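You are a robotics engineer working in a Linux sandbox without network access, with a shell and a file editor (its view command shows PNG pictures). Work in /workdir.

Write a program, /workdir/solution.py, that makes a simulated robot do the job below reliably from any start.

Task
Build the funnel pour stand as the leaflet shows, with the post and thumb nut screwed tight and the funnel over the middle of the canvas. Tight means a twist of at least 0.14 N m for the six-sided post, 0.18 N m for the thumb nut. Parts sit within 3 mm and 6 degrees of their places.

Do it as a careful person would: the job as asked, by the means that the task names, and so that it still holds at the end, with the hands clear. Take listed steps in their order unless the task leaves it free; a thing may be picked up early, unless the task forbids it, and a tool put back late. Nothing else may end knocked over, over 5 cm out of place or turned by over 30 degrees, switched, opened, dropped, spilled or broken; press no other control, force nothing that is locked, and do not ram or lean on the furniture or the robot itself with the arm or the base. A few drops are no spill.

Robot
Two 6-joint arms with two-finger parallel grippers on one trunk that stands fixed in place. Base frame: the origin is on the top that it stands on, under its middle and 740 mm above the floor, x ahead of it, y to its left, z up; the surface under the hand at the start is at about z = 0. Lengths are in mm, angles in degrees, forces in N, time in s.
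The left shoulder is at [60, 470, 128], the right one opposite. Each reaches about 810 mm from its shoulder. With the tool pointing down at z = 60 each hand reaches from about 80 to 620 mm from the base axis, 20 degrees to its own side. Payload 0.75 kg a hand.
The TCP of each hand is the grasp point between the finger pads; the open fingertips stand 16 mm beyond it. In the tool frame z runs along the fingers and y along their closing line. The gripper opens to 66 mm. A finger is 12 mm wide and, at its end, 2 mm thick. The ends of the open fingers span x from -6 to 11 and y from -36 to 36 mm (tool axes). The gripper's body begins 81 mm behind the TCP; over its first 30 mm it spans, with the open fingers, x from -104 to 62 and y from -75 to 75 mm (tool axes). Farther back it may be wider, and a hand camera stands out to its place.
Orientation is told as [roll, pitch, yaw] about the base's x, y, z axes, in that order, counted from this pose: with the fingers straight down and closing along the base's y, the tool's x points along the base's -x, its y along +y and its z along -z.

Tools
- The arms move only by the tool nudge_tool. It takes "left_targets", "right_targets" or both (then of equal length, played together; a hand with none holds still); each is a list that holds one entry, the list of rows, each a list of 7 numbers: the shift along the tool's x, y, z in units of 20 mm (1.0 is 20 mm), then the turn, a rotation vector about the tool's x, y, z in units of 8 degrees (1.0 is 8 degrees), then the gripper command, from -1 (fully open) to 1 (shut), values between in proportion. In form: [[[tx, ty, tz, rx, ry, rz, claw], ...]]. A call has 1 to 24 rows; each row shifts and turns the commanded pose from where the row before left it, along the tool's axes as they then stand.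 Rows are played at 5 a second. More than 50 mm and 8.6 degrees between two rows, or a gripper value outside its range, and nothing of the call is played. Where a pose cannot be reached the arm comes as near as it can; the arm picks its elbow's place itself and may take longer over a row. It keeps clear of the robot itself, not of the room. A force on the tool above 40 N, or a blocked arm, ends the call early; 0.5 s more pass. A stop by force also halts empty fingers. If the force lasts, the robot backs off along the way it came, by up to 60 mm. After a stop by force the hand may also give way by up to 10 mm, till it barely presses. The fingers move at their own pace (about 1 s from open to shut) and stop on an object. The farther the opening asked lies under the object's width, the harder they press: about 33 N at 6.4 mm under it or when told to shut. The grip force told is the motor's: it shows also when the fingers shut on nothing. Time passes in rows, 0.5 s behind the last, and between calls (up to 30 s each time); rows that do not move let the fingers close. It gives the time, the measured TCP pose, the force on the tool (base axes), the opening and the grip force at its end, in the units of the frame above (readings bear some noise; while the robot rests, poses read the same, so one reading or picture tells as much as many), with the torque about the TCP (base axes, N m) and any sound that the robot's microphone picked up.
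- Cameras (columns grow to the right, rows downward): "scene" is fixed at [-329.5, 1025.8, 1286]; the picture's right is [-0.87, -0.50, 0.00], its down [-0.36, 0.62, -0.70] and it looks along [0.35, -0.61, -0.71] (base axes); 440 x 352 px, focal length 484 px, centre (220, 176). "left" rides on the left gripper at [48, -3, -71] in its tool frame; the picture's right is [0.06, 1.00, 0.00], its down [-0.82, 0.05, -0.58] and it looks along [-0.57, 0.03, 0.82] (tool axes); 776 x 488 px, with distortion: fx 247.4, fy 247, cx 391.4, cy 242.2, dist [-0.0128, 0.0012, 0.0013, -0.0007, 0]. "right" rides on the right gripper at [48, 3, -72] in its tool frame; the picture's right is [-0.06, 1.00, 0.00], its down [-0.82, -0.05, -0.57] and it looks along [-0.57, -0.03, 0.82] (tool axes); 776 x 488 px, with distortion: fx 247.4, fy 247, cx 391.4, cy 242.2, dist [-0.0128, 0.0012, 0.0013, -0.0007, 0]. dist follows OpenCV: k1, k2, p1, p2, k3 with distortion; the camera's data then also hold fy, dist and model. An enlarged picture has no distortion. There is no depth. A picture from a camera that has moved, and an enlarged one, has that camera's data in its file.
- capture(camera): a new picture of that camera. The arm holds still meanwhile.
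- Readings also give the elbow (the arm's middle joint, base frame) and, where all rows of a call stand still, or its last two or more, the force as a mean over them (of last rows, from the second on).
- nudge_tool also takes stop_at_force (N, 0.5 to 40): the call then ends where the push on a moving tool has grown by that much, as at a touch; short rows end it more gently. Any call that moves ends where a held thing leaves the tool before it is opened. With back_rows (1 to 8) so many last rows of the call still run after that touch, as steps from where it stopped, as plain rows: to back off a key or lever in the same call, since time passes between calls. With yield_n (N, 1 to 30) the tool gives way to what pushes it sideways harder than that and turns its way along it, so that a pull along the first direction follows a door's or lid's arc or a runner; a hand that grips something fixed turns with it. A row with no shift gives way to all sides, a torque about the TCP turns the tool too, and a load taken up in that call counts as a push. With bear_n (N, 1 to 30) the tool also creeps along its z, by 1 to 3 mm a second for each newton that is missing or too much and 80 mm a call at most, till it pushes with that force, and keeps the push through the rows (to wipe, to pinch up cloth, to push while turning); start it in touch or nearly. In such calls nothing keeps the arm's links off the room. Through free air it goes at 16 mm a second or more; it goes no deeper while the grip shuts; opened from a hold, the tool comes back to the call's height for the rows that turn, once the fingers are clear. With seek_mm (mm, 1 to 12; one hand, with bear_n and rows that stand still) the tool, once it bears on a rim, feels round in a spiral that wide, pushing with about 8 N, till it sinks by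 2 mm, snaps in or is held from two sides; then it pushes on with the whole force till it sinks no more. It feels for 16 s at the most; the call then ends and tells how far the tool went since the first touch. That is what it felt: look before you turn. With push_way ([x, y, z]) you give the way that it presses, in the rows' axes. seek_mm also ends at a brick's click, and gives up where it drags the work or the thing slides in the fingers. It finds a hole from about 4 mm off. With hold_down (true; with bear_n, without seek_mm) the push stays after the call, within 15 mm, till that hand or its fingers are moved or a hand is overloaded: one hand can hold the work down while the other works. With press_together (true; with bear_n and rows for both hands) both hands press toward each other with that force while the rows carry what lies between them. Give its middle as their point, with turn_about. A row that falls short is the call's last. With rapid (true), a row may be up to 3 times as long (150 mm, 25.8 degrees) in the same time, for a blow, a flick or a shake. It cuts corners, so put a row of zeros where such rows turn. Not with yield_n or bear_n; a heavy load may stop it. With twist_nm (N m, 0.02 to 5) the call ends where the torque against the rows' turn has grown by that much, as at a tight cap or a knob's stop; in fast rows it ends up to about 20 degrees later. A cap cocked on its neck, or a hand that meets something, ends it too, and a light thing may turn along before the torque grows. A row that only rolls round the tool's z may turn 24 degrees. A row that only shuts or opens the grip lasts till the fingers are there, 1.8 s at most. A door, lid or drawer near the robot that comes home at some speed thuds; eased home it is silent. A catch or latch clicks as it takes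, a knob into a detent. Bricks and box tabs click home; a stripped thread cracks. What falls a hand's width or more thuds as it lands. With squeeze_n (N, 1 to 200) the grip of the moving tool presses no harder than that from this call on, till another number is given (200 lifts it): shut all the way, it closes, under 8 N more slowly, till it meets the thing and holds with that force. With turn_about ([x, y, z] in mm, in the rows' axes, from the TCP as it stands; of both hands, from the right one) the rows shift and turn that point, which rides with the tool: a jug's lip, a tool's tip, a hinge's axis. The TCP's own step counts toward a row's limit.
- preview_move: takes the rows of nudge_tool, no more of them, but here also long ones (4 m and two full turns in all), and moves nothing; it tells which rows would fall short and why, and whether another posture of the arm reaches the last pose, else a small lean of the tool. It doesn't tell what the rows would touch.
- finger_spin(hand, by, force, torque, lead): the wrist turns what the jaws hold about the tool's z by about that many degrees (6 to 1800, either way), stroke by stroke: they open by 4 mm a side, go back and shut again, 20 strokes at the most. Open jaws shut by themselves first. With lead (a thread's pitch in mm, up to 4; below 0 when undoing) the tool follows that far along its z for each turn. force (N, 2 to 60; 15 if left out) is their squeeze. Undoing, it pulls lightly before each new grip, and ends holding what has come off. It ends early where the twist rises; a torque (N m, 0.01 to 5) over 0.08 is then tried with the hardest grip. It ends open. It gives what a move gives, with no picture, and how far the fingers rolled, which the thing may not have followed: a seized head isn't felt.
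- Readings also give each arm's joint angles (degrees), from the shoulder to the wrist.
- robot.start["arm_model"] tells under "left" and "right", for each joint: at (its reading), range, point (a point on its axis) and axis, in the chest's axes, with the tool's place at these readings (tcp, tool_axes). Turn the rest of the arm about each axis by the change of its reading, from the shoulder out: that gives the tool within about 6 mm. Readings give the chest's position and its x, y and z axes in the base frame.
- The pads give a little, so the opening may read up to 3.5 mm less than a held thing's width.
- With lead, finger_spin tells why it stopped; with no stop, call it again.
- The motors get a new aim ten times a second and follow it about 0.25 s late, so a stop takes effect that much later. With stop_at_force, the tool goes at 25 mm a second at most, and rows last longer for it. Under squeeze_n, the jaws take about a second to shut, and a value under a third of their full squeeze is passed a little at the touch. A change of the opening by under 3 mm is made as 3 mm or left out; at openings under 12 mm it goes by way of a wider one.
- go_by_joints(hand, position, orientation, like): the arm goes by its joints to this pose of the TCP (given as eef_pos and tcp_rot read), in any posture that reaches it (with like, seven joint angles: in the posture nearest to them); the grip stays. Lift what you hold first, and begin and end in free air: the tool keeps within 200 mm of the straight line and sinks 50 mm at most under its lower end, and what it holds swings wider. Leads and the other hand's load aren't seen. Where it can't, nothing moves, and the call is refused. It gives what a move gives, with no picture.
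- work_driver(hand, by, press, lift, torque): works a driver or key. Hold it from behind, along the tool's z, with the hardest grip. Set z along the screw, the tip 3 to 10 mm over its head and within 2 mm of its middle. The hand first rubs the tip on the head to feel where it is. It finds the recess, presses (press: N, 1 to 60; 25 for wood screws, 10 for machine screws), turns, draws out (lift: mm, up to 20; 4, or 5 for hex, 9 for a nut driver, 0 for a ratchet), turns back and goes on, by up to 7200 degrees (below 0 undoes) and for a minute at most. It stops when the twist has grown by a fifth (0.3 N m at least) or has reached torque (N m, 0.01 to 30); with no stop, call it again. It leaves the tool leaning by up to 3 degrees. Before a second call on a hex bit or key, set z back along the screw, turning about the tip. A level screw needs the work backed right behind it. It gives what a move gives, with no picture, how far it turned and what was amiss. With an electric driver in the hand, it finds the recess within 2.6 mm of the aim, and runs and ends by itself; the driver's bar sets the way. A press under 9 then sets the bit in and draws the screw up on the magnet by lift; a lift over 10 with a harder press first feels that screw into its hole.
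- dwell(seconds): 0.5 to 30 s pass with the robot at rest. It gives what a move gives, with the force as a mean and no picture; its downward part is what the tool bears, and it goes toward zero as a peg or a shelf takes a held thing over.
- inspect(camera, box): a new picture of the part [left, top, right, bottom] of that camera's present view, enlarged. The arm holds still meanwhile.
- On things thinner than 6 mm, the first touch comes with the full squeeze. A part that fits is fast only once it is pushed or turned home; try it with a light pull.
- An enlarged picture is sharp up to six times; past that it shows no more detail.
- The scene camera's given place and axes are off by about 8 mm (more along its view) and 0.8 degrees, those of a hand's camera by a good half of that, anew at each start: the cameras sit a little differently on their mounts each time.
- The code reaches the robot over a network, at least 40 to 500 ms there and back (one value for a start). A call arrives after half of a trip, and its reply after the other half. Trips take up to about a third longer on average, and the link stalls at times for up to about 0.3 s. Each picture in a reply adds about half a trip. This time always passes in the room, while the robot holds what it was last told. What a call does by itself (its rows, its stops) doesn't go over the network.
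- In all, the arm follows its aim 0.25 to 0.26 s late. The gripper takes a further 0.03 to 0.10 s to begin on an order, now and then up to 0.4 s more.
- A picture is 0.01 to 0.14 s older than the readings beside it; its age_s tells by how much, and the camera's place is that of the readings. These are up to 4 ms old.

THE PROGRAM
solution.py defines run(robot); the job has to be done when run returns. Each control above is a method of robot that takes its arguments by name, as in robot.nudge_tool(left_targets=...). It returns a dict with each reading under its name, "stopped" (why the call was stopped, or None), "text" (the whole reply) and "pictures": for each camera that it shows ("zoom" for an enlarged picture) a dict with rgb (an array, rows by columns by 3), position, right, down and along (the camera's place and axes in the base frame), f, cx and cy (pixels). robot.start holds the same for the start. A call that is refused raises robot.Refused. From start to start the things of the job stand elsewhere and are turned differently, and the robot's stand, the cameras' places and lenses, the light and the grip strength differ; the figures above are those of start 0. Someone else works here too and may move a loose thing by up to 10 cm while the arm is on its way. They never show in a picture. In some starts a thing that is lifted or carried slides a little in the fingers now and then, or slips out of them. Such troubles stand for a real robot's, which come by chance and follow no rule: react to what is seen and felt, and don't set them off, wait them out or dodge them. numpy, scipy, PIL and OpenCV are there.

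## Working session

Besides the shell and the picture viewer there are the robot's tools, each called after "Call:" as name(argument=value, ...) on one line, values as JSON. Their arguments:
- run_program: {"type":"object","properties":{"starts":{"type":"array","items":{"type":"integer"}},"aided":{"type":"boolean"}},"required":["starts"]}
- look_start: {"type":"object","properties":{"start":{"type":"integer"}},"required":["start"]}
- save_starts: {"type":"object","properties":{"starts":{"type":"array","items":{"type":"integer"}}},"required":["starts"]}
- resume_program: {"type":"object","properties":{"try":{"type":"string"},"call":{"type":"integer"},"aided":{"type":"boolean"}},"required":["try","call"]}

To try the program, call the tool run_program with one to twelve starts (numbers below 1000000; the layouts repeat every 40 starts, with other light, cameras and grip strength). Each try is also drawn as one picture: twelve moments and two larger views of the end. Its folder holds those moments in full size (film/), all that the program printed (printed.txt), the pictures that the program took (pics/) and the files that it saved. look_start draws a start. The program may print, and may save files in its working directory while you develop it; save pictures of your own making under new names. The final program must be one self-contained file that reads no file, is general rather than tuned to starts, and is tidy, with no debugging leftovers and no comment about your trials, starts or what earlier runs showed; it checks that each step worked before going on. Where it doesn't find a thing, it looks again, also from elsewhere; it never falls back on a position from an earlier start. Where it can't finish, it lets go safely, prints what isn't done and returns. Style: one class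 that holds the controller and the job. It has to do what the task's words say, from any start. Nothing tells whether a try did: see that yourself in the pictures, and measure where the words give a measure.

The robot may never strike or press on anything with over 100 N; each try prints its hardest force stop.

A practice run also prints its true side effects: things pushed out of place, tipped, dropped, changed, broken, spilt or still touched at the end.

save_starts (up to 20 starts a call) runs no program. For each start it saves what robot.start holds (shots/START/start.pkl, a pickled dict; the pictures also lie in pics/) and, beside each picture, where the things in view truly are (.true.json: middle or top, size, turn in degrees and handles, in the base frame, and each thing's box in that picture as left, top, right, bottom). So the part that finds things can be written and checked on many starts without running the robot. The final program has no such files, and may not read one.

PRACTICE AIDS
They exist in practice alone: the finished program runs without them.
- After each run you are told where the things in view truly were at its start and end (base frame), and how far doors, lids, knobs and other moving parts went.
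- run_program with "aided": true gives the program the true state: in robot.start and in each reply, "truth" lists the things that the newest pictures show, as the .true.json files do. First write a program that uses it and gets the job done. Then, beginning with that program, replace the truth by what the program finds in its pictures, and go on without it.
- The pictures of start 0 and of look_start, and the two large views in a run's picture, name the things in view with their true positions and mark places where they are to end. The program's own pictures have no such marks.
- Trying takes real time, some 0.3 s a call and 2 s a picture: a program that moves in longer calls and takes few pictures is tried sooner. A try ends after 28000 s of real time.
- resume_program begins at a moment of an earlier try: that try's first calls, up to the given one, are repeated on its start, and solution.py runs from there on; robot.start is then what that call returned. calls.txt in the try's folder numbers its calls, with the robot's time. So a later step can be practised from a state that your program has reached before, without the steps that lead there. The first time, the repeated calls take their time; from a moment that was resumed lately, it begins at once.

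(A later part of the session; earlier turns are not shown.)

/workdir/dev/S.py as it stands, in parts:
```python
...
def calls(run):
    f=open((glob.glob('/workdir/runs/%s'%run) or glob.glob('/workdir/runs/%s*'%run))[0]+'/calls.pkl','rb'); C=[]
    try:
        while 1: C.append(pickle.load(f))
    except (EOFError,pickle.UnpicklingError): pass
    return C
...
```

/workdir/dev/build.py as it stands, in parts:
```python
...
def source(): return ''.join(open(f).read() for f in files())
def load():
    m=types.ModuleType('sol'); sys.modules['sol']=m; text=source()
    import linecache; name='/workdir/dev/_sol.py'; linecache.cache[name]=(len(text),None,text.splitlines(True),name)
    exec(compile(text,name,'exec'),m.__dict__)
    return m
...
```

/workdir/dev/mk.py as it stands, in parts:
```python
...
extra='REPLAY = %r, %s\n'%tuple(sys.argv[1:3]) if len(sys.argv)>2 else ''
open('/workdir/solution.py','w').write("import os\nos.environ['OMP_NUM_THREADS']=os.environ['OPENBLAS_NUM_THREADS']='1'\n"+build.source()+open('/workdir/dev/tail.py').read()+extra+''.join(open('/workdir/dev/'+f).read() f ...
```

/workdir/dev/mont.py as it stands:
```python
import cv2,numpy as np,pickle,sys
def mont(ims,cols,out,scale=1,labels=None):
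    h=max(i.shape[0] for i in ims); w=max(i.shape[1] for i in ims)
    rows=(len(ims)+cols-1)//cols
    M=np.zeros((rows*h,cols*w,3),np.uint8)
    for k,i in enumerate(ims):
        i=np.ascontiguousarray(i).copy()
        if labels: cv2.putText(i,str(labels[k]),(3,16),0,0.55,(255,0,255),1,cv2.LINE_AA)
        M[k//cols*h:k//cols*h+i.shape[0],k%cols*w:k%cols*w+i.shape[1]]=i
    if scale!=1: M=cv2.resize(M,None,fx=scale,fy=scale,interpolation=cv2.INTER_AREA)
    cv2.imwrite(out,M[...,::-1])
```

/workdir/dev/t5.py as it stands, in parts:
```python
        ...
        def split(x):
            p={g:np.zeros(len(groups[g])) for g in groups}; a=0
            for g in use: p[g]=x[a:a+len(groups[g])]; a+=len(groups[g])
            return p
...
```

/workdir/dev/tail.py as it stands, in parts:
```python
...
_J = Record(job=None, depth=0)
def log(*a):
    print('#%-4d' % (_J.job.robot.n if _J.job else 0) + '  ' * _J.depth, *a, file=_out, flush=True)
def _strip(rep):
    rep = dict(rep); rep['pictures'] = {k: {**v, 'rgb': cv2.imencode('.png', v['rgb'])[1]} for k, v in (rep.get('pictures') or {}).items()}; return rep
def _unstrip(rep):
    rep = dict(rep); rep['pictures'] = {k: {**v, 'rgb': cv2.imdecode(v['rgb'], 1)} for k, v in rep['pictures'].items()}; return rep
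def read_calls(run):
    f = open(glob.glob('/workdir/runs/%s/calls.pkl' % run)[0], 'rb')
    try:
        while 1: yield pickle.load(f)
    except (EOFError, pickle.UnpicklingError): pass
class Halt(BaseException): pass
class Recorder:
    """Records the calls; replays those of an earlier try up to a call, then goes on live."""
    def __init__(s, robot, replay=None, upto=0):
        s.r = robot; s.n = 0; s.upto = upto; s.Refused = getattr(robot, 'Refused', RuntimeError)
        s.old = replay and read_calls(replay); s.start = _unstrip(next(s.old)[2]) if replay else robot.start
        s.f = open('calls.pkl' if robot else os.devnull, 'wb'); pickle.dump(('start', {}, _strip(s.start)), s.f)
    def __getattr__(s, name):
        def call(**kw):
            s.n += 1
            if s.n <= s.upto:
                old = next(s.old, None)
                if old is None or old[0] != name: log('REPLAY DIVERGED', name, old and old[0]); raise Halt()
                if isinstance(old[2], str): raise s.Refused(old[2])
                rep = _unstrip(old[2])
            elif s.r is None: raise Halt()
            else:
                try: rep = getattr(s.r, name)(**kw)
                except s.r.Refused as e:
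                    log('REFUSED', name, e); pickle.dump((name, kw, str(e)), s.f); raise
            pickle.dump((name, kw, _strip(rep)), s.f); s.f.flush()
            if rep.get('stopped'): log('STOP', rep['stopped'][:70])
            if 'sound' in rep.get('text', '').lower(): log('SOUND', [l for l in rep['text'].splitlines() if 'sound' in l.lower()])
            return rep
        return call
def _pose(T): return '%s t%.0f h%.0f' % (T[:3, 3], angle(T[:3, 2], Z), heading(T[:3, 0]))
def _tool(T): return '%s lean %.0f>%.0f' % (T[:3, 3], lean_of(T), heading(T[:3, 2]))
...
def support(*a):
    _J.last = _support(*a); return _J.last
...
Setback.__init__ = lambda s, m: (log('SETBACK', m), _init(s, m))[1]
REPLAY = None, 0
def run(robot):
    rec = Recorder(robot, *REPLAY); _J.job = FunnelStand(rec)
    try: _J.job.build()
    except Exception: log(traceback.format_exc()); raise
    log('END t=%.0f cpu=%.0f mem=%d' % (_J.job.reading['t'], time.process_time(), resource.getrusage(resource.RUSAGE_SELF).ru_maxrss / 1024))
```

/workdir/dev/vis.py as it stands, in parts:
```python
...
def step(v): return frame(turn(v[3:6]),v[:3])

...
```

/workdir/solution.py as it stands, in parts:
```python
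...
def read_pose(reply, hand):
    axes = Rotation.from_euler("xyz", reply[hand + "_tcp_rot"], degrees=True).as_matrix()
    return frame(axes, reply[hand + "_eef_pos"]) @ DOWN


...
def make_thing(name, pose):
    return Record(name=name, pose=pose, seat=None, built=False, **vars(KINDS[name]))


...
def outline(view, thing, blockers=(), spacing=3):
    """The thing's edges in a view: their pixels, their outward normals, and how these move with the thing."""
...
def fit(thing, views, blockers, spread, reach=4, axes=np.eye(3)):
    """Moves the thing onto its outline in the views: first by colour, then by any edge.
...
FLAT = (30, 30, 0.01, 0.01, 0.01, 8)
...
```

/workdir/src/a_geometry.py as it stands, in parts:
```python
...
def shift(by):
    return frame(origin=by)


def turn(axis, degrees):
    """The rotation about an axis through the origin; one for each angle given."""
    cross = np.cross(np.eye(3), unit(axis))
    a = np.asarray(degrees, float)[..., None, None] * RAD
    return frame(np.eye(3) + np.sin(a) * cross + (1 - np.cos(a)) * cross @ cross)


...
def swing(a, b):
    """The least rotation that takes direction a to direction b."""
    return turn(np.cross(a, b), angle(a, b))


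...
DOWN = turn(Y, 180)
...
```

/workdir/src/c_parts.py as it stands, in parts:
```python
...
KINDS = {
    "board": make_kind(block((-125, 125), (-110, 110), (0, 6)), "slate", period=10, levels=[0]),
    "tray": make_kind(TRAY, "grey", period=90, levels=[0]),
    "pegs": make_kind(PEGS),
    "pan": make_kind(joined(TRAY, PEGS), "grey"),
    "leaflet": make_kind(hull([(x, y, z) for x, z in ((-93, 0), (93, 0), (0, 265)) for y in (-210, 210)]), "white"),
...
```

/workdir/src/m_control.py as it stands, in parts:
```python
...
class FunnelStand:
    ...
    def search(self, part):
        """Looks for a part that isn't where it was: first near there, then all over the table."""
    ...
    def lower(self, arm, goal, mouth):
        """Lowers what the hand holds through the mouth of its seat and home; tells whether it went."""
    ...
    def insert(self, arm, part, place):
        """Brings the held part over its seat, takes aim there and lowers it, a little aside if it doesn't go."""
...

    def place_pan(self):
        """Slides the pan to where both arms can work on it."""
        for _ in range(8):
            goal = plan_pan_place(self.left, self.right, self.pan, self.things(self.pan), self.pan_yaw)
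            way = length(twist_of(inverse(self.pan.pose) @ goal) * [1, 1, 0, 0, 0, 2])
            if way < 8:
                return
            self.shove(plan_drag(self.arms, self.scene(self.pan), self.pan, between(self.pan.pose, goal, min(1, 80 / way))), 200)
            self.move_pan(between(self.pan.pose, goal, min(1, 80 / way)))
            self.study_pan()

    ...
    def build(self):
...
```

```bash
cd /workdir; cat src/f_plan.py
```

```text
# ---------------------------------------------------------------- room to move

BODY = np.array([[(-20, 20), (-75, 75), (-107, -81)], [(-32, 32), (-75, 75), (-109, -104)],
                 [(-35, 20), (-22, 22), (-140, -95)], [(-110, -35), (-22, 22), (-148, -103)],
                 [(40, 66), (-20, 20), (-104, -71)], [(-35, 35), (-35, 35), (-235, -140)]], float)
BODY_POINTS = np.vstack([grid(*(np.linspace(*ends, 4) for ends in box)).reshape(-1, 3) for box in BODY])
FINGER_PLANES = np.unique(ConvexHull(FINGER.corners).equations.round(5), axis=0)
ROBOT = np.vstack([skin_points(rod(radius, 0, height), 12) + (x, y, 0) for x, y, radius, height in
                   ((0, 0, 58, 110), (-25, 0, 40, 260), (60, 470, 75, 190), (60, -470, 75, 190))])
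BACK = shift(-45 * Z)
PINCH = 12


def make_scene(things, points):
    """What the hand has to keep clear of: the things that lie flat as a ground, all else as points."""
    flats = [thing for thing in things if thing.name in ("board", "pan")]
    points = np.vstack([points] + [apply(thing.pose, thing.skin[thing.skin[:, 2] > FLOOR + 1] if thing.name == "pan"
                                         else thing.skin) for thing in things if thing.name != "board"])
    return Record(flats=flats, points=points, tree=cKDTree(points))


def ground(scene, points):
    """The height of the table, the board or the pan's floor under each point."""
    height = np.zeros(len(points))
    for flat in scene.flats:
        over = (abs(apply(inverse(flat.pose), points)) < flat.shape.corners.max(0) + 2)[:, :2].all(1)
        height = np.maximum(height, over * min(flat.shape.corners[:, 2].max(), FLOOR))
    return height


def hand_distance(points, tool, gap):
    """How near the hand comes to the points, up to 25 mm."""
    points = apply(inverse(tool), points)
    points = points[(abs(points - (-22, 0, -110)) < (113, 100, 152)).all(1)]
    body = points[points[:, 2] < -46]
    body = (abs(body[:, None] - BODY.mean(2)) - np.ptp(BODY, axis=2) / 2).max(2).min(initial=25)
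    points[:, 1] = abs(points[:, 1]) - gap / 2
    return min(body, (points @ FINGER_PLANES[:, :3].T + FINGER_PLANES[:, 3]).max(1).min(initial=25))


def clearance(scene, tool, gap):
    """How near the hand comes to the things around it, and to the ground."""
    finger = FINGER.corners + gap / 2 * Y
    corners = apply(tool, np.vstack([finger, finger * [1, -1, 1], BODY_POINTS]))
    corners = corners[corners[:, 2] < 40]
    return hand_distance(scene.points, tool, gap), (corners[:, 2] - ground(scene, corners)).min(initial=25)


def crowding(scene, gap, *tools, wanted=9):
    """The cost of too little room around the hand in any of these poses; infinite if it would touch."""
    cost = 0
    for tool in tools:
        beside, below = clearance(scene, tool, gap)
        if min(beside, below) < 1.2:
            return np.inf
        cost = max(cost, (3 * max(1 - beside / wanted, 0)) ** 2 + max(3 - below, 0) ** 2)
    return cost


def strain(arm, *tools):
    """The cost of coming near the arm's limits in any of these poses; infinite out of reach."""
    joints = joints_for(arm, np.array(np.broadcast_arrays(*tools)))
    spare = np.where(np.ptp(joints, axis=0).max(-1) < 90, leeway(arm, joints).min(0), -1)
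    return np.where(spare > 2, (np.maximum(18 - spare, 0) / 6) ** 2, np.inf)


def lean_of(tools):
    return angle(tools[..., :3, 2], -Z)


def cheapest(costs, extra):
    """The index at which the costs plus an extra cost, dearer to reckon, are least, and that sum."""
    best, least = None, np.inf
    for index in zip(*np.unravel_index(np.argsort(costs, axis=None), costs.shape)):
        if costs[index] >= least:
            break
        total = costs[index] + extra(*index)
        if total < least:
            best, least = index, total
    return best, least


def within_reach(arm, tool, spare=6):
    """The pose, drawn toward the shoulder as far as the stretched arm needs."""
    for _ in range(40):
        if joints_for(arm, tool)[2] - arm.crank + min(arm.offsets[2], 0) > 15 + spare:
            break
        tool = shift(8 * unit((arm.shoulder - tool[:3, 3]) * [1, 1, 0])) @ tool
    return tool


def route(arm, scene, goal):
    """Joint angles that lead to the goal by the lowest way that leaves room; None if there is none."""
    load = apply(arm.grip, arm.held.skin[::3]) if arm.held else np.zeros((0, 3))

    def room(tool):
        points = apply(tool, load)
        return min(*clearance(scene, tool, arm.gap), scene.tree.query(points, distance_upper_bound=25)[0].min(initial=25),
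                   (points[:, 2] - ground(scene, points)).min(initial=25))

    best, most, ends = None, -6, (room(arm.tool), room(goal))
    for height in (0, 80, 110, 140, 170, 200, 230, 260, 300):
        tops = [within_reach(arm, shift((height - tool[2, 3]) * Z) @ tool) for tool in (arm.tool, goal) if tool[2, 3] < height]
        corners = np.clip([arm.q, *(joints_for(arm, tool) for tool in (*tops, goal))], *(arm.limits + (3, -3)).T)
        tools = true_tool(arm, np.vstack([np.linspace(a, b, 2 + int((abs(b - a) * (5, 4, 3, 2, 2, 1)).max() / 10))
                                          for a, b in zip(corners, corners[1:])]))
        gone = [length(tools[:, :3, 3] - end[:3, 3]) + angle(tools[:, :3, 0], end[:3, 0]) for end in (arm.tool, goal)]
        wanted = np.minimum(18, np.minimum(ends[0] + gone[0] / 5, ends[1] + gone[1] / 5) - 2)
        spare = min(room(tool) - need for tool, need in zip(tools, wanted))
        if spare > most:
            best, most = list(corners[1:]), spare
        if spare > 0:
            break
    return best


# ---------------------------------------------------------------- choosing poses

def sight(arm, point, yaw, lean, distance):
    """The tool pose from which the hand's camera has the point in the clear part of its picture."""
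    tool = tool_pose((0, 0, 0), yaw, lean, yaw)
    return shift(point - apply(tool, arm.mount[:3, 3] + distance * unit((-0.2, 0, 1)))) @ tool


def plan_sight(arm, scene, blockers, point, distance, eyes):
    """A pose near the present one that shows the point well, and from another side than these eyes did."""
    tools = np.array([sight(arm, point, yaw, lean, distance * more)
                      for yaw in steps(0, 330, 30) for lean in (-10, 10, 25, 40) for more in (1, 1.25)])
    joints, rays = joints_for(arm, tools), (tools @ arm.mount)[:, :3, 3] - point
    costs = strain(arm, tools) + abs(joints - arm.q).max(1) / 100 + length(rays) / 100 + (angle(rays, Z) / 40) ** 2
    for eye in eyes:
        costs += (np.maximum(45 - angle(rays, eye - point), 0) / 10) ** 2

    def extra(k):
        hidden = ~in_sight(viewpoint(arm, joints[k], OPEN), point + 12 * STAR, blockers)
        return hidden.sum() + crowding(scene, OPEN, tools[k], wanted=25)

    best, _ = cheapest(costs, extra)
    return tools[best] if best else within_reach(arm, sight(arm, point, 0, 0, 400))


def plan_transfer(arm, scene, thing, seat, mouth):
    """The best grasp for moving a part onto a seat, and the tool's pose there; None if the arm can't."""
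    grip = GRIPS[thing.name]
    picks, own = thing.pose @ grip.grasps, apply(thing.pose, thing.skin)
    costs = grip.costs + strain(arm, picks, picks @ BACK, shift(50 * Z) @ picks) + (lean_of(picks) / 40) ** 2
    usable = (costs < np.inf) & (lean_of(picks) < 80) & (abs(picks[:, 2, 1]) < 0.75)
    grasps, picks = grip.grasps[usable], picks[usable]
    places = seat @ turn(Z, np.arange(0, 360, grip.period or 15)) @ grasps[:, None]
    costs = (costs[usable, None] + strain(arm, places, shift((mouth + 18) * Z) @ places, places @ shift(-25 * Z))
             + (lean_of(places) / 35) ** 2 + (joints_for(arm, places)[..., 5] / 200) ** 2)

    @cache
    def taking(k):
        if hand_distance(own, picks[k], grip.wide) < 2:
            return np.inf
        return crowding(scene, grip.wide, picks[k], picks[k] @ shift(-20 * Z)) + crowding(scene, OPEN, picks[k] @ BACK) / 2

    @cache
    def placing(*numbers):
        tool = np.reshape(numbers, (4, 4))
        return crowding(scene, grip.wide, tool, tool @ shift(-25 * Z), shift(mouth / 2 * Z) @ tool, shift(mouth * Z) @ tool,
                        wanted=6)

    best, cost = cheapest(costs, lambda k, n: taking(k) + (taking(k) < np.inf and placing(*places[k, n].round(3).flat)))
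    return best and Record(arm=arm, grasp=grasps[best[0]], place=places[best], seat=seat, mouth=mouth, cost=cost)


def best_plan(plans):
    return min(filter(None, plans), key=lambda plan: plan.cost, default=None)


def free_spots(scene, near, radius, count):
    """Level places with room for a thing of that radius and for the hand, best near the given point."""
    spots = grid(steps(140, 470, 15), steps(-450, 450, 15), [0]).reshape(-1, 3)
    levels = np.array([ground(scene, spots + (radius + 5) * way) for way in turn(Z, steps(0, 315, 45))[:, :3, 0]])
    spots[:, 2] = levels[0]
    room = cKDTree(scene.points[:, :2]).query(spots[:, :2])[0] - radius
    costs = length(spots - near) / 100 + (np.maximum(70 - room, 0) / 20) ** 2
    costs[(np.ptp(levels, axis=0) > 0) | (levels[0] >= FLOOR) | (room < 12)] = np.inf
    chosen = []
    while len(chosen) < count and costs.min() < np.inf:
        chosen.append(spots[costs.argmin()])
        costs[length(spots - chosen[-1]) < 70] = np.inf
    return chosen


def rests_at(thing, spot, arm):
    """Poses in which a part can be left at the spot: standing, or lying with its top toward the arm."""
    poses = [turn(Z, heading(arm.shoulder - spot) + yaw) @ turn(Y, tilt)
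             for tilt in GRIPS[thing.name].rests for yaw in ((0, -70, 70) if tilt else (0,))]
    return [shift(spot - apply(pose, thing.shape.middle) * [1, 1, 0] - apply(pose, thing.shape.corners)[:, 2].min() * Z) @ pose
            for pose in poses]


def plan_move(arms, scene, thing, seat):
    """The best first move toward the seat: straight onto it, or to a rest where the part can be grasped anew."""
    mouth = GRIPS[thing.name].mouth
    best = best_plan(plan_transfer(arm, scene, thing, seat, mouth) for arm in arms)
    if best and best.cost < 12:
        return best
    for spot in free_spots(scene, middle_of(thing), thing.shape.radius, 5):
        arm = min(arms, key=lambda arm: length(arm.shoulder - spot))
        for rest in rests_at(thing, spot, arm):
            first = plan_transfer(arm, scene, thing, rest, 0)
            then = first and best_plan(plan_transfer(other, scene, make_thing(thing.name, rest), seat, mouth) for other in arms)
            if then:
                first.cost += then.cost + 3
                best = best_plan([best, first])
        if best and best.cost < 18:
            break
    return best


def plan_put_aside(arm, scene):
    """A resting pose near by for the part that the arm holds, and the tool's pose there; None if there is none."""
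    part, wide = arm.held, GRIPS[arm.held.name].wide
    for spot in free_spots(scene, middle_of(part), part.shape.radius, 8):
        rests = np.array([rest for yaw in steps(0, 330, 30) for rest in turn_about(spot, Z, yaw) @ rests_at(part, spot, arm)])
        rests = (rests[:, None] @ turn(Z, steps(0, 330, 30))).reshape(-1, 4, 4)
        places = rests @ inverse(arm.grip)
        best, _ = cheapest(strain(arm, places, places @ BACK) + (lean_of(places) / 20) ** 2,
                           lambda k: crowding(scene, wide, places[k], places[k] @ BACK))
        if best:
            return rests[best], places[best]
    return None


def tool_at_seat(tool, grip, seat, period):
    """The pose, turned least from the tool's, at which a part held with that grip sits on the seat."""
    tool = swing((tool @ grip)[:3, 2], seat[:3, 2]) @ tool
    if period:
        tool = turn(seat[:3, 2], -wrap(heading((inverse(seat) @ tool @ grip)[:3, 0]), period)) @ tool
    return shift(seat[:3, 3] - (tool @ grip)[:3, 3]) @ tool


def canvas_stances(pose, grasp, props, tilt):
    """Two poses at a resting canvas: with the open lower finger at its edge, and holding it tilted on its farthest prop.

    The hand is too wide to lie level so near the table, so it always comes at a tilt.
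    """
    way = unit(grasp[:3, 2] * [1, 1, 0])
    edge, prop = grasp[:3, 3] * [1, 1, 0] - PINCH * way, way * dot(apply(inverse(pose), props), way).max()
    return (pose @ turn_about(edge, np.cross(Z, way), tilt) @ shift((OPEN / 2 - 8) * Z) @ grasp,
            pose @ turn_about(prop, np.cross(Z, way), tilt) @ grasp)


def riser_tops(seat):
    return apply(seat @ shift(-MIDDLE), (PINS[:, None] + 11.5 * turn(Z, steps(0, 330, 30))[:, :3, 0]).reshape(-1, 3))


def plan_canvas(arm, scene, pose, props, seat):
    """The best pinch for moving the canvas from its props onto the risers, and the tilts; None if the arm can't."""
    choices = grid(steps(0, 270, 90), steps(-30, 30, 10), steps(-40, 40, 10), (-90, 90)).reshape(-1, 4)
    side, skew, aside, roll = choices[(choices[:, 0] % 180 > 0) | (abs(choices[:, 2]) < 30)].T
    grasps = (turn(Z, side) @ shift(np.c_[np.where(side % 180, -50, -75), aside, np.full(len(side), 8)])
              @ turn(Z, skew) @ shift(PINCH * X) @ turn(Y, 90) @ turn(Z, roll))

    def stance(poses, grasp, props, tilts):
        options = [(pose, tilt) for pose in poses for tilt in tilts]
        under, holding = np.swapaxes([canvas_stances(pose, grasp, props, tilt) for pose, tilt in options], 0, 1)
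        under = shift(-4 * Z) @ under
        costs = strain(arm, under, under @ BACK, holding, shift(40 * Z) @ holding) + [(tilt / 20) ** 2 for _, tilt in options]
        best, cost = cheapest(costs, lambda k: crowding(scene, OPEN, under[k], under[k] @ BACK) + crowding(scene, 16, holding[k]))
        return best and options[best[0]], cost

    @cache
    def ends(k):
        pick, cost = stance([pose], grasps[k], props, steps(15, 35, 5))
        place, more = stance([seat, seat @ turn(Z, 180)], grasps[k], riser_tops(seat), steps(15, 30, 5)) if pick else (None, 0)
        return Record(arm=arm, grasp=grasps[k], pick=pick, place=place, cost=costs[k] + cost + more)

    costs = (skew / 15) ** 2 + (aside / 20) ** 2
    best, _ = cheapest(costs, lambda k: ends(k).cost - costs[k])
    return best and ends(best[0])


def plan_shove(arms, scene, tools, move, gap, costs=0):
    """The arm, and the one of these tool poses, from which the move (in the base frame) is easiest to make."""
    costs = costs + (lean_of(tools) / 25) ** 2 + [strain(arm, tools, tools @ BACK, move @ tools) for arm in arms]
    best, _ = cheapest(costs, lambda _, k: crowding(scene, gap, tools[k], tools[k] @ BACK, move @ tools[k]))
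    return best and Record(arm=arms[best[0]], tool=tools[best[1]], move=move, gap=gap)


def pan_strain(left, right, poses):
    """How hard the pins, the stud and the canvas's middle are to work at, for each place of the pan."""
    def beyond(points, centre, limit, sign=1):
        places = (poses[..., None, :2, :2] @ np.atleast_2d(points)[:, :2, None])[..., 0] + poses[..., None, :2, 3]
        return np.maximum(sign * (length(places - centre[:2]) - limit), 0).max(-1)

    return ((beyond(STUD, right.shoulder, 485) / 15) ** 2 + (beyond(MIDDLE, right.shoulder, 525) / 30) ** 2
            + (beyond(PINS, left.shoulder, 555) / 30) ** 2
            + (beyond(PINS, np.zeros(2), 155, -1) / 15) ** 2 + (beyond(STUD, np.zeros(2), 190, -1) / 10) ** 2)


def plan_pan_place(left, right, pan, things, yaw):
    """The place, on a free straight way and turned little from that yaw, at which both arms can do their work best."""
    low = np.vstack([ROBOT] + [apply(thing.pose, thing.skin) for thing in things])
    low = low[(low[:, 2] < 25) & (length(low - pan.pose[:3, 3]) < 420)]
    moves = grid(steps(-240, 60, 5), steps(-80, 80, 4), steps(-20, 20, 5)).reshape(-1, 3)
    poses = shift(moves * [1, 1, 0]) @ pan.pose @ turn(Z, moves[:, 2])

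    def room(pose):
        return abs(apply(inverse(pose), low)[:, :2]).max(1).min() - 110

    def extra(k):
        way = length(moves[k] * [1, 1, 2])
        for share in (1, 0.5, 0.25, 0.75, 0.1):
            if room(between(pan.pose, poses[k], share)) < min(10, now + share * way / 8 - 1):
                return np.inf
        return 0

    now = room(pan.pose)
    costs = (pan_strain(left, right, poses) + length(moves * [1, 1, 4]) / 80 + 0.5 * moves.any(1)
             + np.maximum(abs(wrap(heading(poses[:, :3, 0]) - yaw)) - 20, 0) ** 2)
    return poses[cheapest(costs, extra)[0]]


def plan_drag(arms, scene, pan, goal):
    """The best pinch on the rim for sliding the pan to the goal: where the force has to act, and pulling if it can."""
    side, along, spin, lean = grid(steps(0, 270, 90), steps(-90, 90, 10), (0, 180), steps(-30, 30, 15)).reshape(-1, 4).T
    tips = turn(Z, side) @ shift(np.c_[along, np.full(len(side), 108.5), 12.5 + abs(lean) / 12])
    tools, move = pan.pose @ tips @ turn(Z, spin) @ turn(Y, lean) @ DOWN @ shift(-13.5 * Z), goal @ inverse(pan.pose)
    twist, spots = twist_of(inverse(pan.pose) @ goal), tips[:, :2, 3]
    way = unit(twist[:2])
    aside = spots @ [way[1], -way[0]] - 85 ** 2 * twist[5] * RAD / max(length(twist[:2]), 5)
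    costs = (aside / 15) ** 2 + 1.5 * (spots @ way < 0) + 99 * (length((move @ tools)[:, :2, 3]) < 140)
    return plan_shove(arms, scene, tools, move, 24, costs)


def plan_push(arms, scene, canvas, goal, extra):
    """Two open fingertips against the side of the canvas that stands out most from the goal, pushing so much extra."""
    sides = turn(Z, steps(0, 270, 90)) @ shift([(75, 0, 0), (50, 0, 0)] * 2)
    gaps = np.array([apply(inverse(goal @ side), apply(canvas.pose @ side, [-30 * Y, 30 * Y]))[:, 0].max() for side in sides])
    side, start = goal @ sides[gaps.argmax()], gaps.max() + 6
    tools = np.array([side @ shift((start + reach, 0, 22)) @ turn(Z, spin) @ DOWN for spin, reach in ((180, 7.2), (0, 11.6))])
    return plan_shove(arms, scene, tools, shift(-(start + extra) * side[:3, 0]), 56, np.array([0, 1]))


def plan_ring_turn(arms, scene, ring, degrees):
    """A grip round the ring for turning the ring arm about the post."""
    spin, lean = grid((0, 180), steps(-30, 30, 15)).reshape(-1, 2).T
    tools = ring.pose @ shift((105, 0, 5)) @ turn(Z, spin) @ turn(Y, lean) @ DOWN @ shift(-12 * Z)
    return plan_shove(arms, scene, tools, turn_about(ring.pose[:3, 3], Z, degrees), OPEN)
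```

```bash
cd /workdir; cat dev/v1.py dev/v2.py dev/v3.py; ls -la runs/027_start3 | head -20; tail -3 runs/027_start3/calls.txt; ls runs/027_start3/pics | wc -l; head -150 runs/027_start3/out.txt | cut -c1-170 | tail -110
```

```text
from R import *
J=replay('027_start36',127); v=J.seen[-2]; z=J.seen[-1]
a=draw(v,[J.pan],J.blockers(J.pan),W=1500); b=draw(z,[J.pan,J.left.held],J.blockers(J.pan),W=700)
p=J.seen[-10]; print(p.rgb.shape,z.rgb.shape)
cv2.imwrite('../pics/a.png',a[...,::-1])
from R import *
def old(shape, eye, points):
    rays, hidden = points - eye, np.zeros(len(points), bool)
    near = length(np.cross(unit(rays), shape.middle - eye)) < shape.radius
    if near.any():
        front = dot(shape.normals, eye - shape.a) > 0
        origin, ab, ac, rays = eye - shape.a[front], shape.ab[front], shape.ac[front], rays[near]
        plane = np.cross(ac, ab)
        with np.errstate(all="ignore"):
            scale = 1 / (rays @ plane.T)
            u, v = rays @ np.cross(ac, origin).T * scale, rays @ np.cross(origin, ab).T * scale
            share = -dot(origin, plane) * scale
            hidden[near] = ((np.minimum(u, v) > -1e-6) & (u + v < 1 + 1e-6) & (share > 0)
                            & ((1 - share) * length(rays)[:, None] > 0.3)).any(1)
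    return hidden
rng=np.random.default_rng(0)
for n in ('funnel','pan','post','ring arm'):
    sh=KINDS[n].shape; eye=np.array([60,40,150.]); P=np.vstack([rng.normal(0,50,(8000,3)),KINDS[n].skin])
    t=time.time(); a=old(sh,eye,P); t1=time.time(); b=hides(sh,eye,P); print(n,a.sum(),b.sum(),(a!=b).sum(),t1-t,time.time()-t1)
from R import *
import copy
# dump the situations of the runs for quick offline work
for run in ('027_start36','027_start3'):
    S=[]
    def snap(name):
        fn=getattr(FunnelStand,name)
        def f(J,*a,**k):
            views=[x for x in a if isinstance(x,list)][0]
            S.append(dict(kind=name,n=J.robot.n,views=copy.deepcopy(views),things=[(t.name,t.pose.copy(),t.built) for t in J.things()],held=[(x.held.name,x.tool.copy(),x.grip.copy()) for x in J.arms if x.held],part=[(x.name,x.pose.copy()) for x in a if hasattr(x,'skin')]))
            return fn(J,*a,**k)
        setattr(FunnelStand,name,f); return fn
    olds={n:snap(n) for n in ('track_pan','measure_grip','detect')}
    J=replay(run,640 if run.endswith('t3') else 700)
    for n,f in olds.items(): setattr(FunnelStand,n,f)
    S=[s for s in S if s['n']>70]; print(run,J.robot.n,len(S)); pickle.dump(S,open('/tmp/%s.snap'%run,'wb'))
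total 147052
drwxr-xr-x  4 agent agent      4096 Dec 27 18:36 .
drwxr-xr-x 42 agent agent      4096 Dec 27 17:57 ..
-rw-r--r--  1 agent agent 148780473 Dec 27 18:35 calls.pkl
-rw-r--r--  1 agent agent     25886 Jan  1  1970 calls.txt
drwxr-xr-x  2 agent agent      4096 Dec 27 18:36 film
-rw-r--r--  1 agent agent   1610044 Jan  1  1970 film.png
-rw-r--r--  1 agent agent     14336 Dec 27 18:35 out.txt
drwxr-xr-x  2 agent agent     20480 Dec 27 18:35 pics
-rw-r--r--  1 agent agent       359 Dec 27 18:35 printed.txt
-rw-r--r--  1 agent agent     90831 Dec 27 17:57 solution.py
1194 2302.9 s nudge_tool
1195 2304.9 s nudge_tool
1196 2308.9 s nudge_tool
656
#157    = left from [361.  39.  26.] lean 0>-163 to [308.7   5.6  26. ] 
#162    track_pan False [199.  -19.8  -0. ] t0 h-92 0.12 
#162    track_pan True [254.2   4.6  -0. ] t0 h-87 0.52 
#162    plan_pan_place [199.2 -19.4  -0. ] t0 h-92 
#162    shove 200.0
#174    = left from [361.3  39.4  26. ] lean 0>-155 to [308.9   5.9  26. ] 
#179    track_pan False [199.2 -19.4  -0. ] t0 h-92 0.12 
#179    track_pan True [253.7   4.5  -0. ] t0 h-87 0.52 
#179    plan_pan_place [198.7 -19.5  -0. ] t0 h-92 
#179    shove 200.0
#191    = left from [360.7  39.5  26. ] lean 0>-166 to [308.4   6.   26. ] 
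#196    track_pan False [198.7 -19.5  -0. ] t0 h-92 0.12 
#196    track_pan True [253.8   4.6  -0. ] t0 h-87 0.52 
#196  install riser
#206    find riser [409.4 333.2   6.1] t1 h-15 0.68/0.92 
#206    on_seat False [-261.   159.6   -1.9] 
#206    plan_move left 0.0 pick [409.3 333.2  30.1] lean 0>-118 place [262.  65.  32.] lean 0>-157  
#211    confirm [409.1 333.5   6.1] t0 h-177 0.93 
#215    take_hold riser in tool [-0.   0.1 22.5] F[ 4.4 -1.   3.2] gap 23.5 
#216    insert left riser
#221      track_pan True [254.    5.1  -0. ] t0 h-87 0.46 
#221      measure_grip in tool [-0.2 -0.  22.7] axis [   0.2   -0.2 -100. ] 0.80 
#228      lower True miss [-0.7 -0.6  0.6] F[ 0.8 -3.6 12.2] gap 23.5 
#240    find riser [261.4  64.6   9.3] t1 h-113 0.68/0.12 
#240    on_seat True [ 0.8 -1.   1.3] 
#240  install riser
#249    find riser [399.7 170.9   6.2] t1 h86 0.82/0.88 
#249    on_seat False [-218.7  142.3   -1.8] 
#249    plan_move left 0.0 pick [399.6 170.8  30.2] lean 0>-83 place [267.8 -54.4  32. ] lean 0>167  
#254    confirm [399.5 170.4   6.3] t0 h-159 0.91 
#258    take_hold riser in tool [-0.5  0.  23.2] F[-3.5  3.1  4.8] gap 22.8 
#259    insert left riser
#264      track_pan True [254.1   4.5  -0. ] t0 h-87 0.56 
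#264      measure_grip in tool [-0.7  0.  23.6] axis [  -0.7   -0.5 -100. ] 0.78 
#273      lower True miss [-1.3 -0.6  1.1] F[-1.3  1.8  9.5] gap 22.8 
#285    find riser [268.  -55.7   8.4] t1 h-145 0.78/0.03 
#285    on_seat True [ 0.7 -0.2  0.5] 
#285  install riser
#295    find riser [369.6 225.6   6.4] t2 h-5 0.78/0.91 
#295    on_seat False [-154.6  187.4   -1.6] 
#295    plan_move left 0.5 pick [371.4 225.2  30.1] lean 15>-179 place [189.6  63.1  31.8] lean 15>-72  
#301    confirm [369.7 225.4   6.3] t0 h-91 0.90 
#307    take_hold riser in tool [ 4.4 -1.5 25.2] F[-5.3  4.3  0.4] gap 23.1 
#308    insert left riser
#315      track_pan True [255.1   4.5  -0. ] t0 h-87 0.50 
#315      measure_grip in tool [ 1.1 -0.7 27.8] axis [-25.5   2.1 -96.7] 0.50 
#325      lower False miss [ 2.2 -6.4  8.8] F[-3.2 10.8 20.6] gap 23.0 
#330      track_pan True [255.6   4.4   0. ] t0 h-87 0.49 
#330      measure_grip in tool [ 2.4 -0.4 26.4] axis [-36.1   1.8 -93.2] 0.60 
#336      lower False miss [ 0.6 -3.5 10.6] F[ 0.5  1.2 12.9] gap 23.0 
#341      track_pan True [255.6   4.2   0. ] t0 h-87 0.46 
#341      measure_grip in tool [ 2.4 -0.2 26.4] axis [-35.8   1.1 -93.4] 0.59 
#348      lower False miss [ 0.6 -2.7 10.8] F[-0.8 -0.2 15.4] gap 23.0 
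#353      track_pan True [255.3   4.1   0. ] t0 h-87 0.47 
#353      measure_grip in tool [ 3.  -0.2 21.6] axis [-27.6   0.6 -96.1] 0.60 
#359      lower False miss [-1.2 -1.1  3.1] F[-3.8  7.5 24.2] gap 23.0 
#364      track_pan True [255.4   4.8   0. ] t0 h-87 0.50 
#364      measure_grip in tool [ 5.  -0.4 23.2] axis [-36.8   0.4 -93. ] 0.59 
#370      lower False miss [ 1.9 -3.9 12.3] F[ 0.2  2.4 17.3] gap 23.0 
#375      track_pan True [255.1   4.    0. ] t0 h-87 0.45 
#375      measure_grip in tool [ 1.6 -0.6 26.1] axis [-28.6   1.8 -95.8] 0.56 
#381      lower False miss [ 1.4 -3.1 10.3] F[ 2.  -2.  15.2] gap 23.0 
#382      SETBACK the riser won't go on
#382  recover
#383    set_down left
#387      measure_grip in tool [ 4.5 -0.2 23.2] axis [-28.7   0.1 -95.8] 0.72 
#391  install riser
#400    find riser [157.  192.    0.6] t1 h-12 0.70/0.83 
#400    on_seat False [-132.2  -28.7   -7.4] 
#400    plan_move left 0.0 pick [156.6 191.9  24.6] lean 0>-96 place [191.4  61.2  32. ] lean 0>40  
#404    confirm [156.6 192.    0.7] t0 h-171 0.89 
#410    take_hold riser in tool [ 0.9 -0.7 24.1] F[-2.4  5.7  2.6] gap 23.1 
#411    insert left riser
#415      track_pan True [252.3   4.6   0. ] t0 h-87 0.48 
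#415      measure_grip in tool [ 1.  -0.1 24.9] axis [ -4.7   0.1 -99.9] 0.75 
#421      lower True miss [ 0.4 -0.5 -0.1] F[ 0.   0.4 11.8] gap 23.1 
#433    find riser [189.2  60.9   9.2] t1 h-144 0.71/-0.05 
#433    on_seat True [0.8 0.3 1.2] 
#433  install riser
#441    find riser [266.9 183.3   6.6] t1 h175 0.75/0.86 
#441    on_seat False [-237.7   83.6   -1.4] 
#441    plan_move left 0.5 pick [266.6 181.3  30.4] lean 15>85 place [193.6 -56.4  31.8] lean 15>-72  
#445    confirm [266.4 183.5   6.7] t0 h-138 0.90 
#449    take_hold riser in tool [ 4.8 -0.4 22.2] F[-2.   3.6  5.3] gap 23.6 
#450    insert left riser
#456      track_pan False [252.3   4.6   0. ] t0 h-87 0.40 
#456      SETBACK the pan has moved
#456  recover
#457    set_down left
#461      measure_grip in tool [ 1.2  0.  25.7] axis [-24.   -0.  -97.1] 0.60 
#465  install riser
#474    find riser [158.6 197.7   0.3] t0 h-45 0.78/0.75 
#474    on_seat False [-257.1  -23.9   -7.7] 
#474    plan_move left 0.0 pick [158.5 197.6  24.3] lean 0>-117 place [194.1 -58.1  32. ] lean 0>40  
#478    confirm [158.7 197.2   0.5] t0 h-163 0.87 
#483    take_hold riser in tool [-1.7  0.9 24. ] F[-1.1  4.8  3.3] gap 23.3 
#484    insert left riser
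#490      track_pan True [252.8   4.8   0. ] t0 h-87 0.54 
#490      measure_grip in tool [-1.7 -0.1 24.6] axis [ -3.5  -0.5 -99.9] 0.72 
#498      lower True miss [ 1.1 -2.6  2.9] F[-2.8 17.9  6.4] gap 23.5 
#510    find riser [195.3 -57.9   8.5] t1 h-116 0.76/0.07 
#510    on_seat True [0.2 0.5 0.5] 
#510  install_canvas
#520    find canvas [299.6 278.   41.5] t0 h89 0.73/0.81 
#520    move_canvas canvas
#520      plan_canvas 4.6 pick [300.1 214.8  49.5] lean 90>79 tilt 30 place [223.   66.7  46. ] lean 90>-97 tilt 25 (3s)
#524      confirm [298.7 278.6  41.1] t0 h89 0.85 
#528      take_hold canvas in tool [ 13.3 -14.2  57.4] F[-0.2 -0.5 -4.1] gap 16.0 
#537      measure_grip in tool [13.7 -8.5 58.6] axis [  0.2 100.    0.7] 0.83 
#553    find canvas [226.8 -10.2  39.9] t0 h-87 0.74/0.26 
```

```bash
cd /workdir; ls -la /tmp/*.snap; python3 - <<'E'
import re
s=open('dev/tail.py').read()
s=s.replace('''REPLAY = None, 0
def run(robot):
    rec = Recorder(robot, *REPLAY); _J.job = FunnelStand(rec)
    try: _J.job.build()
''','''# ---- snapshots
import io
_IDS = {id(v): (n, k) for n, kind in KINDS.items() for k, v in vars(kind).items() if v is not None}
class _Rgb(np.ndarray): pass
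_make_view = make_view
def make_view(picture, arm, reading):
    v = _make_view(picture, arm, reading); v.rgb = v.rgb.view(_Rgb); v.rgb.call = _J.job.robot.n if _J.job else 0; return v
class _P(pickle.Pickler):
    def persistent_id(s, o):
        if id(o) in _IDS: return ('kind', *_IDS[id(o)])
        if isinstance(o, _Rgb) and hasattr(o, 'call'): return ('rgb', o.call)
        if isinstance(o, Recorder): return ('robot',)
class _U(pickle.Unpickler):
    def persistent_load(s, p):
        if p[0] == 'kind': return getattr(KINDS.get(p[1]), p[2], None)
        if p[0] == 'robot': return None
        rgb = cv2.GaussianBlur(cv2.imread('/workdir/runs/%s/p/%d.png' % (s.run, p[1])), (0, 0), 0.7).view(_Rgb); rgb.call = p[1]; return rgb
def snap(label, *args):
    if not _J.job.robot or not _J.job.robot.r: return
    b = io.BytesIO(); state = dict(vars(_J.job)); state['reading'] = {k: v for k, v in state['reading'].items() if k != 'pictures'}
    _P(b).dump((state, args))
    with open('snaps.pkl', 'ab') as f: pickle.dump((_J.job.robot.n, label, b.getvalue()), f)
def snaps(run):
    f = open('/workdir/runs/%s/snaps.pkl' % run, 'rb')
    try:
        while 1: yield pickle.load(f)
    except (EOFError, pickle.UnpicklingError): pass
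def unsnap(run, data):
    u = _U(io.BytesIO(data)); u.run = run; state, args = u.load(); job = FunnelStand.__new__(FunnelStand); vars(job).update(state); return job, args
def _snapping(name):
    fn = getattr(FunnelStand, name)
    def call(s, *a, **k):
        snap(name, a, k); return fn(s, *a, **k)
    setattr(FunnelStand, name, call)
for _n in SNAPPED: _snapping(_n)
_persist = FunnelStand.persist
def _persist2(s, step, *a):
    _J.step += 1
    if _J.step <= _J.skip: return True
    if _J.step > _J.until: return False
    def again(*b):
        log('STEP', _J.step); snap('step', _J.step); return step(*b)
    return _persist(s, again, *a)
FunnelStand.persist = _persist2
_J.step, _J.skip, _J.until = 0, 0, 99
RESUME = None
def run(robot):
    rec = Recorder(robot); _J.job = FunnelStand(rec)
    if RESUME:
        _J.job, (step,) = unsnap(RESUME[0], [d for n, label, d in snaps(RESUME[0]) if (n, label) == (RESUME[1], 'step')][-1])
        _J.job.robot, rec.n, _J.skip = rec, RESUME[1], step - 1
    try: _J.job.build()
''')
s=s.replace('''def _strip(rep):
    rep = dict(rep); rep['pictures'] = {k: {**v, 'rgb': cv2.imencode('.png', v['rgb'])[1]} for k, v in (rep.get('pictures') or {}).items()}; return rep
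def _unstrip(rep):
    rep = dict(rep); rep['pictures'] = {k: {**v, 'rgb': cv2.imdecode(v['rgb'], 1)} for k, v in rep['pictures'].items()}; return rep
''','''def _strip(rep, n):
    rep = dict(rep); pics = rep.get('pictures') or {}
    if n:
        for v in pics.values(): os.makedirs('p', exist_ok=True); cv2.imwrite('p/%d.png' % n, v['rgb'])
    rep['pictures'] = {k: {**v, 'rgb': None} for k, v in pics.items()}; return rep
SNAPPED = ['track_pan', 'measure_grip', 'detect', 'confirm', 'pick', 'shove', 'insert', 'tighten', 'move_canvas', 'travel']
''')
a=s.index('class Recorder'); b=s.index('def _pose')
s=s[:a]+'''class Recorder:
    def __init__(s, robot):
        s.r = robot; s.n = 0; s.Refused = robot.Refused; s.start = robot.start
        s.f = open('calls.pkl', 'wb'); pickle.dump((0, 'start', {}, _strip(s.start, 0)), s.f)
    def __getattr__(s, name):
        def call(**kw):
            s.n += 1
            try: rep = getattr(s.r, name)(**kw)
            except s.r.Refused as e:
                log('REFUSED', name, e); s.n -= REFUSED_UNCOUNTED; raise
            pickle.dump((s.n, name, kw, _strip(rep, s.n if name in ('capture', 'inspect') else 0)), s.f); s.f.flush()
            if rep.get('stopped'): log('STOP', rep['stopped'][:70])
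            if 'sound' in rep.get('text', '').lower(): log('SOUND', [l for l in rep['text'].splitlines() if 'sound' in l.lower()])
            return rep
        return call
REFUSED_UNCOUNTED = 0
'''+s[b:]
s=s.replace("print('#%-4d' % (_J.job.robot.n if _J.job else 0)","print('#%-4d' % (_J.job.robot.n if _J.job and _J.job.robot else 0)")
open('dev/tail2.py','w').write(s)
E
python3 - <<'E'
import sys; sys.path.insert(0,'/workdir/dev')
import pickle
f=open('/workdir/runs/027_start3/calls.pkl','rb')
for i in range(12):
    n,kw,r=pickle.load(f); print(i,n,list(r['pictures']), len(r.get('text','')))
print(r['text'])
E
head -14 runs/027_start3/calls.txt
```

```text
-rw-r--r-- 1 agent agent 41044864 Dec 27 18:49 /tmp/027_start3.snap
-rw-r--r-- 1 agent agent  2276915 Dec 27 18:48 /tmp/027_start36.snap
0 start ['scene', 'right', 'left'] 684
1 nudge_tool [] 747
2 nudge_tool [] 749
3 dwell [] 757
4 capture ['right'] 5
5 nudge_tool [] 745
6 dwell [] 755
7 capture ['right'] 5
8 nudge_tool [] 748
9 dwell [] 758
10 capture ['right'] 5
11 nudge_tool [] 750
t: 15.9
left_eef_pos: [199.8, 351.6, 259.7]
left_tcp_rot: [0.2, 0.2, -0.1]
left_contact_force: [2.9, -2.6, 3.0]
left_wrist_torque: [-0.08, -0.09, 0.02]
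left_finger_gap: 66.0
left_grasp_force: 0.0
left_joint angles: [40.3, -32.7, 0.0, 113.7, 0.0, 99.3, 40.1]
left_elbow: [-26.1, 542.1, 413.0]
right_eef_pos: [334.0, -256.9, 258.2]
right_tcp_rot: [-1.6, 0.2, -72.6]
right_contact_force: [-8.2, -6.1, -6.0]
right_wrist_torque: [0.15, 0.03, -0.01]
right_finger_gap: 66.0
right_grasp_force: 0.0
right_joint angles: [37.4, -1.2, 0.0, 85.7, 0.8, 96.8, 110.0]
right_elbow: [102.0, -438.1, 429.1]
right joints allow a turn about the tool's z of: [60.0, -280.0]
chest position: [-0.0, 0.1, 128.0]
chest axes: [[1.0, 0.0, 0.0], [0.0, 1.0, 0.0], [0.0, 0.0, 1.0]]
1 2.8 s nudge_tool
2 4.4 s nudge_tool
3 5.4 s dwell
4 5.5 s capture
5 7.2 s nudge_tool
6 8.2 s dwell
7 8.3 s capture
8 12.6 s nudge_tool
9 13.6 s dwell
10 13.7 s capture
11 15.9 s nudge_tool
12 17.0 s dwell
13 17.0 s capture
14 20.5 s nudge_tool
```

```bash
cd /workdir/dev; cp tail.py tail_old.py; mv tail2.py tail.py; sed 's/dev\/tail.py/dev\/tail_old.py/' R.py > Rold.py
cat > R.py <<'E'
"""from R import *; J,(a,k)=state('028_start3',200,'track_pan') -> job state and arguments at that snapshot; sol.* holds the program"""
import os,sys,types,linecache,build
os.environ.setdefault('OUT','/dev/stdout'); os.environ['OMP_NUM_THREADS']=os.environ['OPENBLAS_NUM_THREADS']='1'
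text=build.source()+open('/workdir/dev/tail.py').read(); sol=types.ModuleType('sol'); sys.modules['sol']=sol
linecache.cache['/workdir/dev/_sol.py']=(len(text),None,text.splitlines(True),'/workdir/dev/_sol.py'); exec(compile(text,'/workdir/dev/_sol.py','exec'),sol.__dict__)
globals().update({k:v for k,v in sol.__dict__.items() if not k.startswith('__')})
from mont import mont
def states(run,label,lo=0,hi=99999):
    for n,l,d in snaps(run):
        if l==label and lo<=n<=hi:
            J,a=unsnap(run,d); J.n=n; sol._J.job=J; sol._J.depth=0; yield J,a
def state(run,n,label): return next(states(run,label,n))
def draw(v,things,blockers=(),gamma=1,W=500):
    s=min(W/v.rgb.shape[1],W/v.rgb.shape[0]); im=cv2.resize((255*(np.asarray(v.rgb)/255.)**gamma).astype(np.uint8),None,fx=s,fy=s,interpolation=cv2.INTER_AREA if s<1 else cv2.INTER_CUBIC)
    for t in things:
        for u in (outline(v,t,blockers,5/s).pixels+.5)*s-.5: cv2.circle(im,tuple(np.round(u*16).astype(int).tolist()),12,(0,255,0),-1,cv2.LINE_AA,4)
    return im
def show(ims,cols=3,labels=None): mont(ims,cols,'/workdir/pics/a.png',labels=labels)
E
cat > mk.py <<'E'
"""mk.py [RUN CALL] [until=N] [files]: the logged build; with RUN and CALL it resumes from that step's snapshot"""
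import sys,build
a=sys.argv[1:]; extra=''
if a and a[0][0].isdigit(): extra+='RESUME = %r, %s\n'%tuple(a[:2]); a=a[2:]
for x in a: extra+='_J.until = %s\n'%x[6:] if x.startswith('until=') else open('/workdir/dev/'+x).read()
open('/workdir/solution.py','w').write("import os\nos.environ['OMP_NUM_THREADS']=os.environ['OPENBLAS_NUM_THREADS']='1'\n"+build.source()+open('/workdir/dev/tail.py').read()+extra)
E
cat > c.py <<'E'
import sys,numpy as np
from R import *
run,lo,hi,h=sys.argv[1],int(sys.argv[2]),int(sys.argv[3]),sys.argv[4]
for n,name,kw,r in read_calls(run):
    if lo<=n<=hi and h+'_eef_pos' in r:
        rows=np.array(kw.get(h+'_targets',[[[0]*7]])[0])
        print(n,name[:5],len(rows),'d',(read_pose(r,h)[:3,:3]@rows[:,:3].sum(0)*20),'pos',np.array(r[h+'_eef_pos']),'yaw',r[h+'_tcp_rot'][2],'F',np.array(r[h+'_contact_force']),'T',100*np.array(r[h+'_wrist_torque']),'gap',r[h+'_finger_gap'],r['stopped'] or '')
E
cat > v4.py <<'E'
from Rold import *
S=pickle.load(open('/tmp/027_start3.snap','rb'))
print([(s['n'],s['kind'][:5]) for s in S])
def blockers(s):
    b=[make_thing(n,p) for n,p,_ in s['things'] if n not in('board','pan')]+[make_thing(n,t@g) for n,t,g in s['held']]
    return b
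for s in S:
    if s['kind']!='track_pan' or not s['held']: continue
    pose=[p for n,p,_ in s['things'] if n=='pan'][0]; b=blockers(s); out=[]
    for spread in (FLAT,(30,30,1.5,.3,.3,8)):
      for reach in (1,4,7):
        pan=make_thing('pan',pose); t=time.time(); fit(pan,s['views'],b,spread,reach); out.append('%s %.2f/%.2f'%(pan.pose[:3,3],*support(pan,s['views'],b)))
    print(s['n'],' | '.join(out),'%.2f'%(time.time()-t))
E
python3 v4.py
```

```text
Traceback (most recent call last):
  File "/workdir/dev/v4.py", line 2, in <module>
    S=pickle.load(open('/tmp/027_start3.snap','rb'))
EOFError: Ran out of input
```

```bash
cd /workdir/dev; rm /tmp/*.snap; cat > v5.py <<'E'
from Rold import *
import re
for run in ('027_start3','027_start36'):
    lines=open('../runs/%s/out.txt'%run).read().splitlines()
    n0=[int(l[1:5]) for l in lines if 'place_pan' in l][0]
    J=replay(run,n0)
    want=[]; held=None
    for i,l in enumerate(lines):
        n=int(l[1:5]) if l[0]=='#' else 0
        m=re.search(r'insert (\w+) (.*)',l)
        if m: held=m.groups()
        m=re.search(r'track_pan \w+ \[(.*)\] t0 h(\S+)',l)
        if m and 'shove' not in lines[i-2] and l.index('track')>10:
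            g=re.search(r'measure_grip in tool \[(.*?)\] axis \[(.*?)\]',lines[i+1])
            want.append((n,held,np.array(m[1].split(),float),float(m[2]),g and (np.array(g[1].split(),float),np.array(g[2].split(),float))))
    S=[]; calls={}
    for n,c in enumerate(read_calls(run)):
        if any(w[0]-2<=n<=w[0] for w in want): calls[n]=c
    for n,(hand,name),p,h,g in want:
        if calls[n][0]!='inspect': continue
        arm=getattr(J,hand); rd=calls[n-2][2]
        views=[make_view(sol._unstrip(calls[k][2])['pictures'][key],arm,rd) for k,key in ((n-1,hand),(n,'zoom'))]
        S.append(dict(n=n,name=name,views=views,pan=shift(p)@turn(Z,h),grip=g and shift(g[0])@swing(-Z,g[1])@DOWN))
    pickle.dump(S,open('/tmp/%s.snap'%run,'wb')); print(len(S))
E
python3 v5.py
cat > v4.py <<'E'
from Rold import *
for run in ('027_start3','027_start36'):
  for s in pickle.load(open('/tmp/%s.snap'%run,'rb')):
    b=[make_thing(s['name'],s['views'][0].tool@s['grip'])] if s['grip'] is not None else []; out=[]
    for spread in (FLAT,(30,30,1.5,.3,.3,8)):
      for reach in (1,7):
        pan=make_thing('pan',s['pan']); t=time.time(); fit(pan,s['views'][:1],b,spread,reach); out.append('%s %.2f/%.2f'%(pan.pose[:3,3],*support(pan,s['views'][:1],b)))
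    print(s['n'],s['name'],' | '.join(out),'%.2f'%(time.time()-t))
E
python3 v4.py
```

```text
0
0
```

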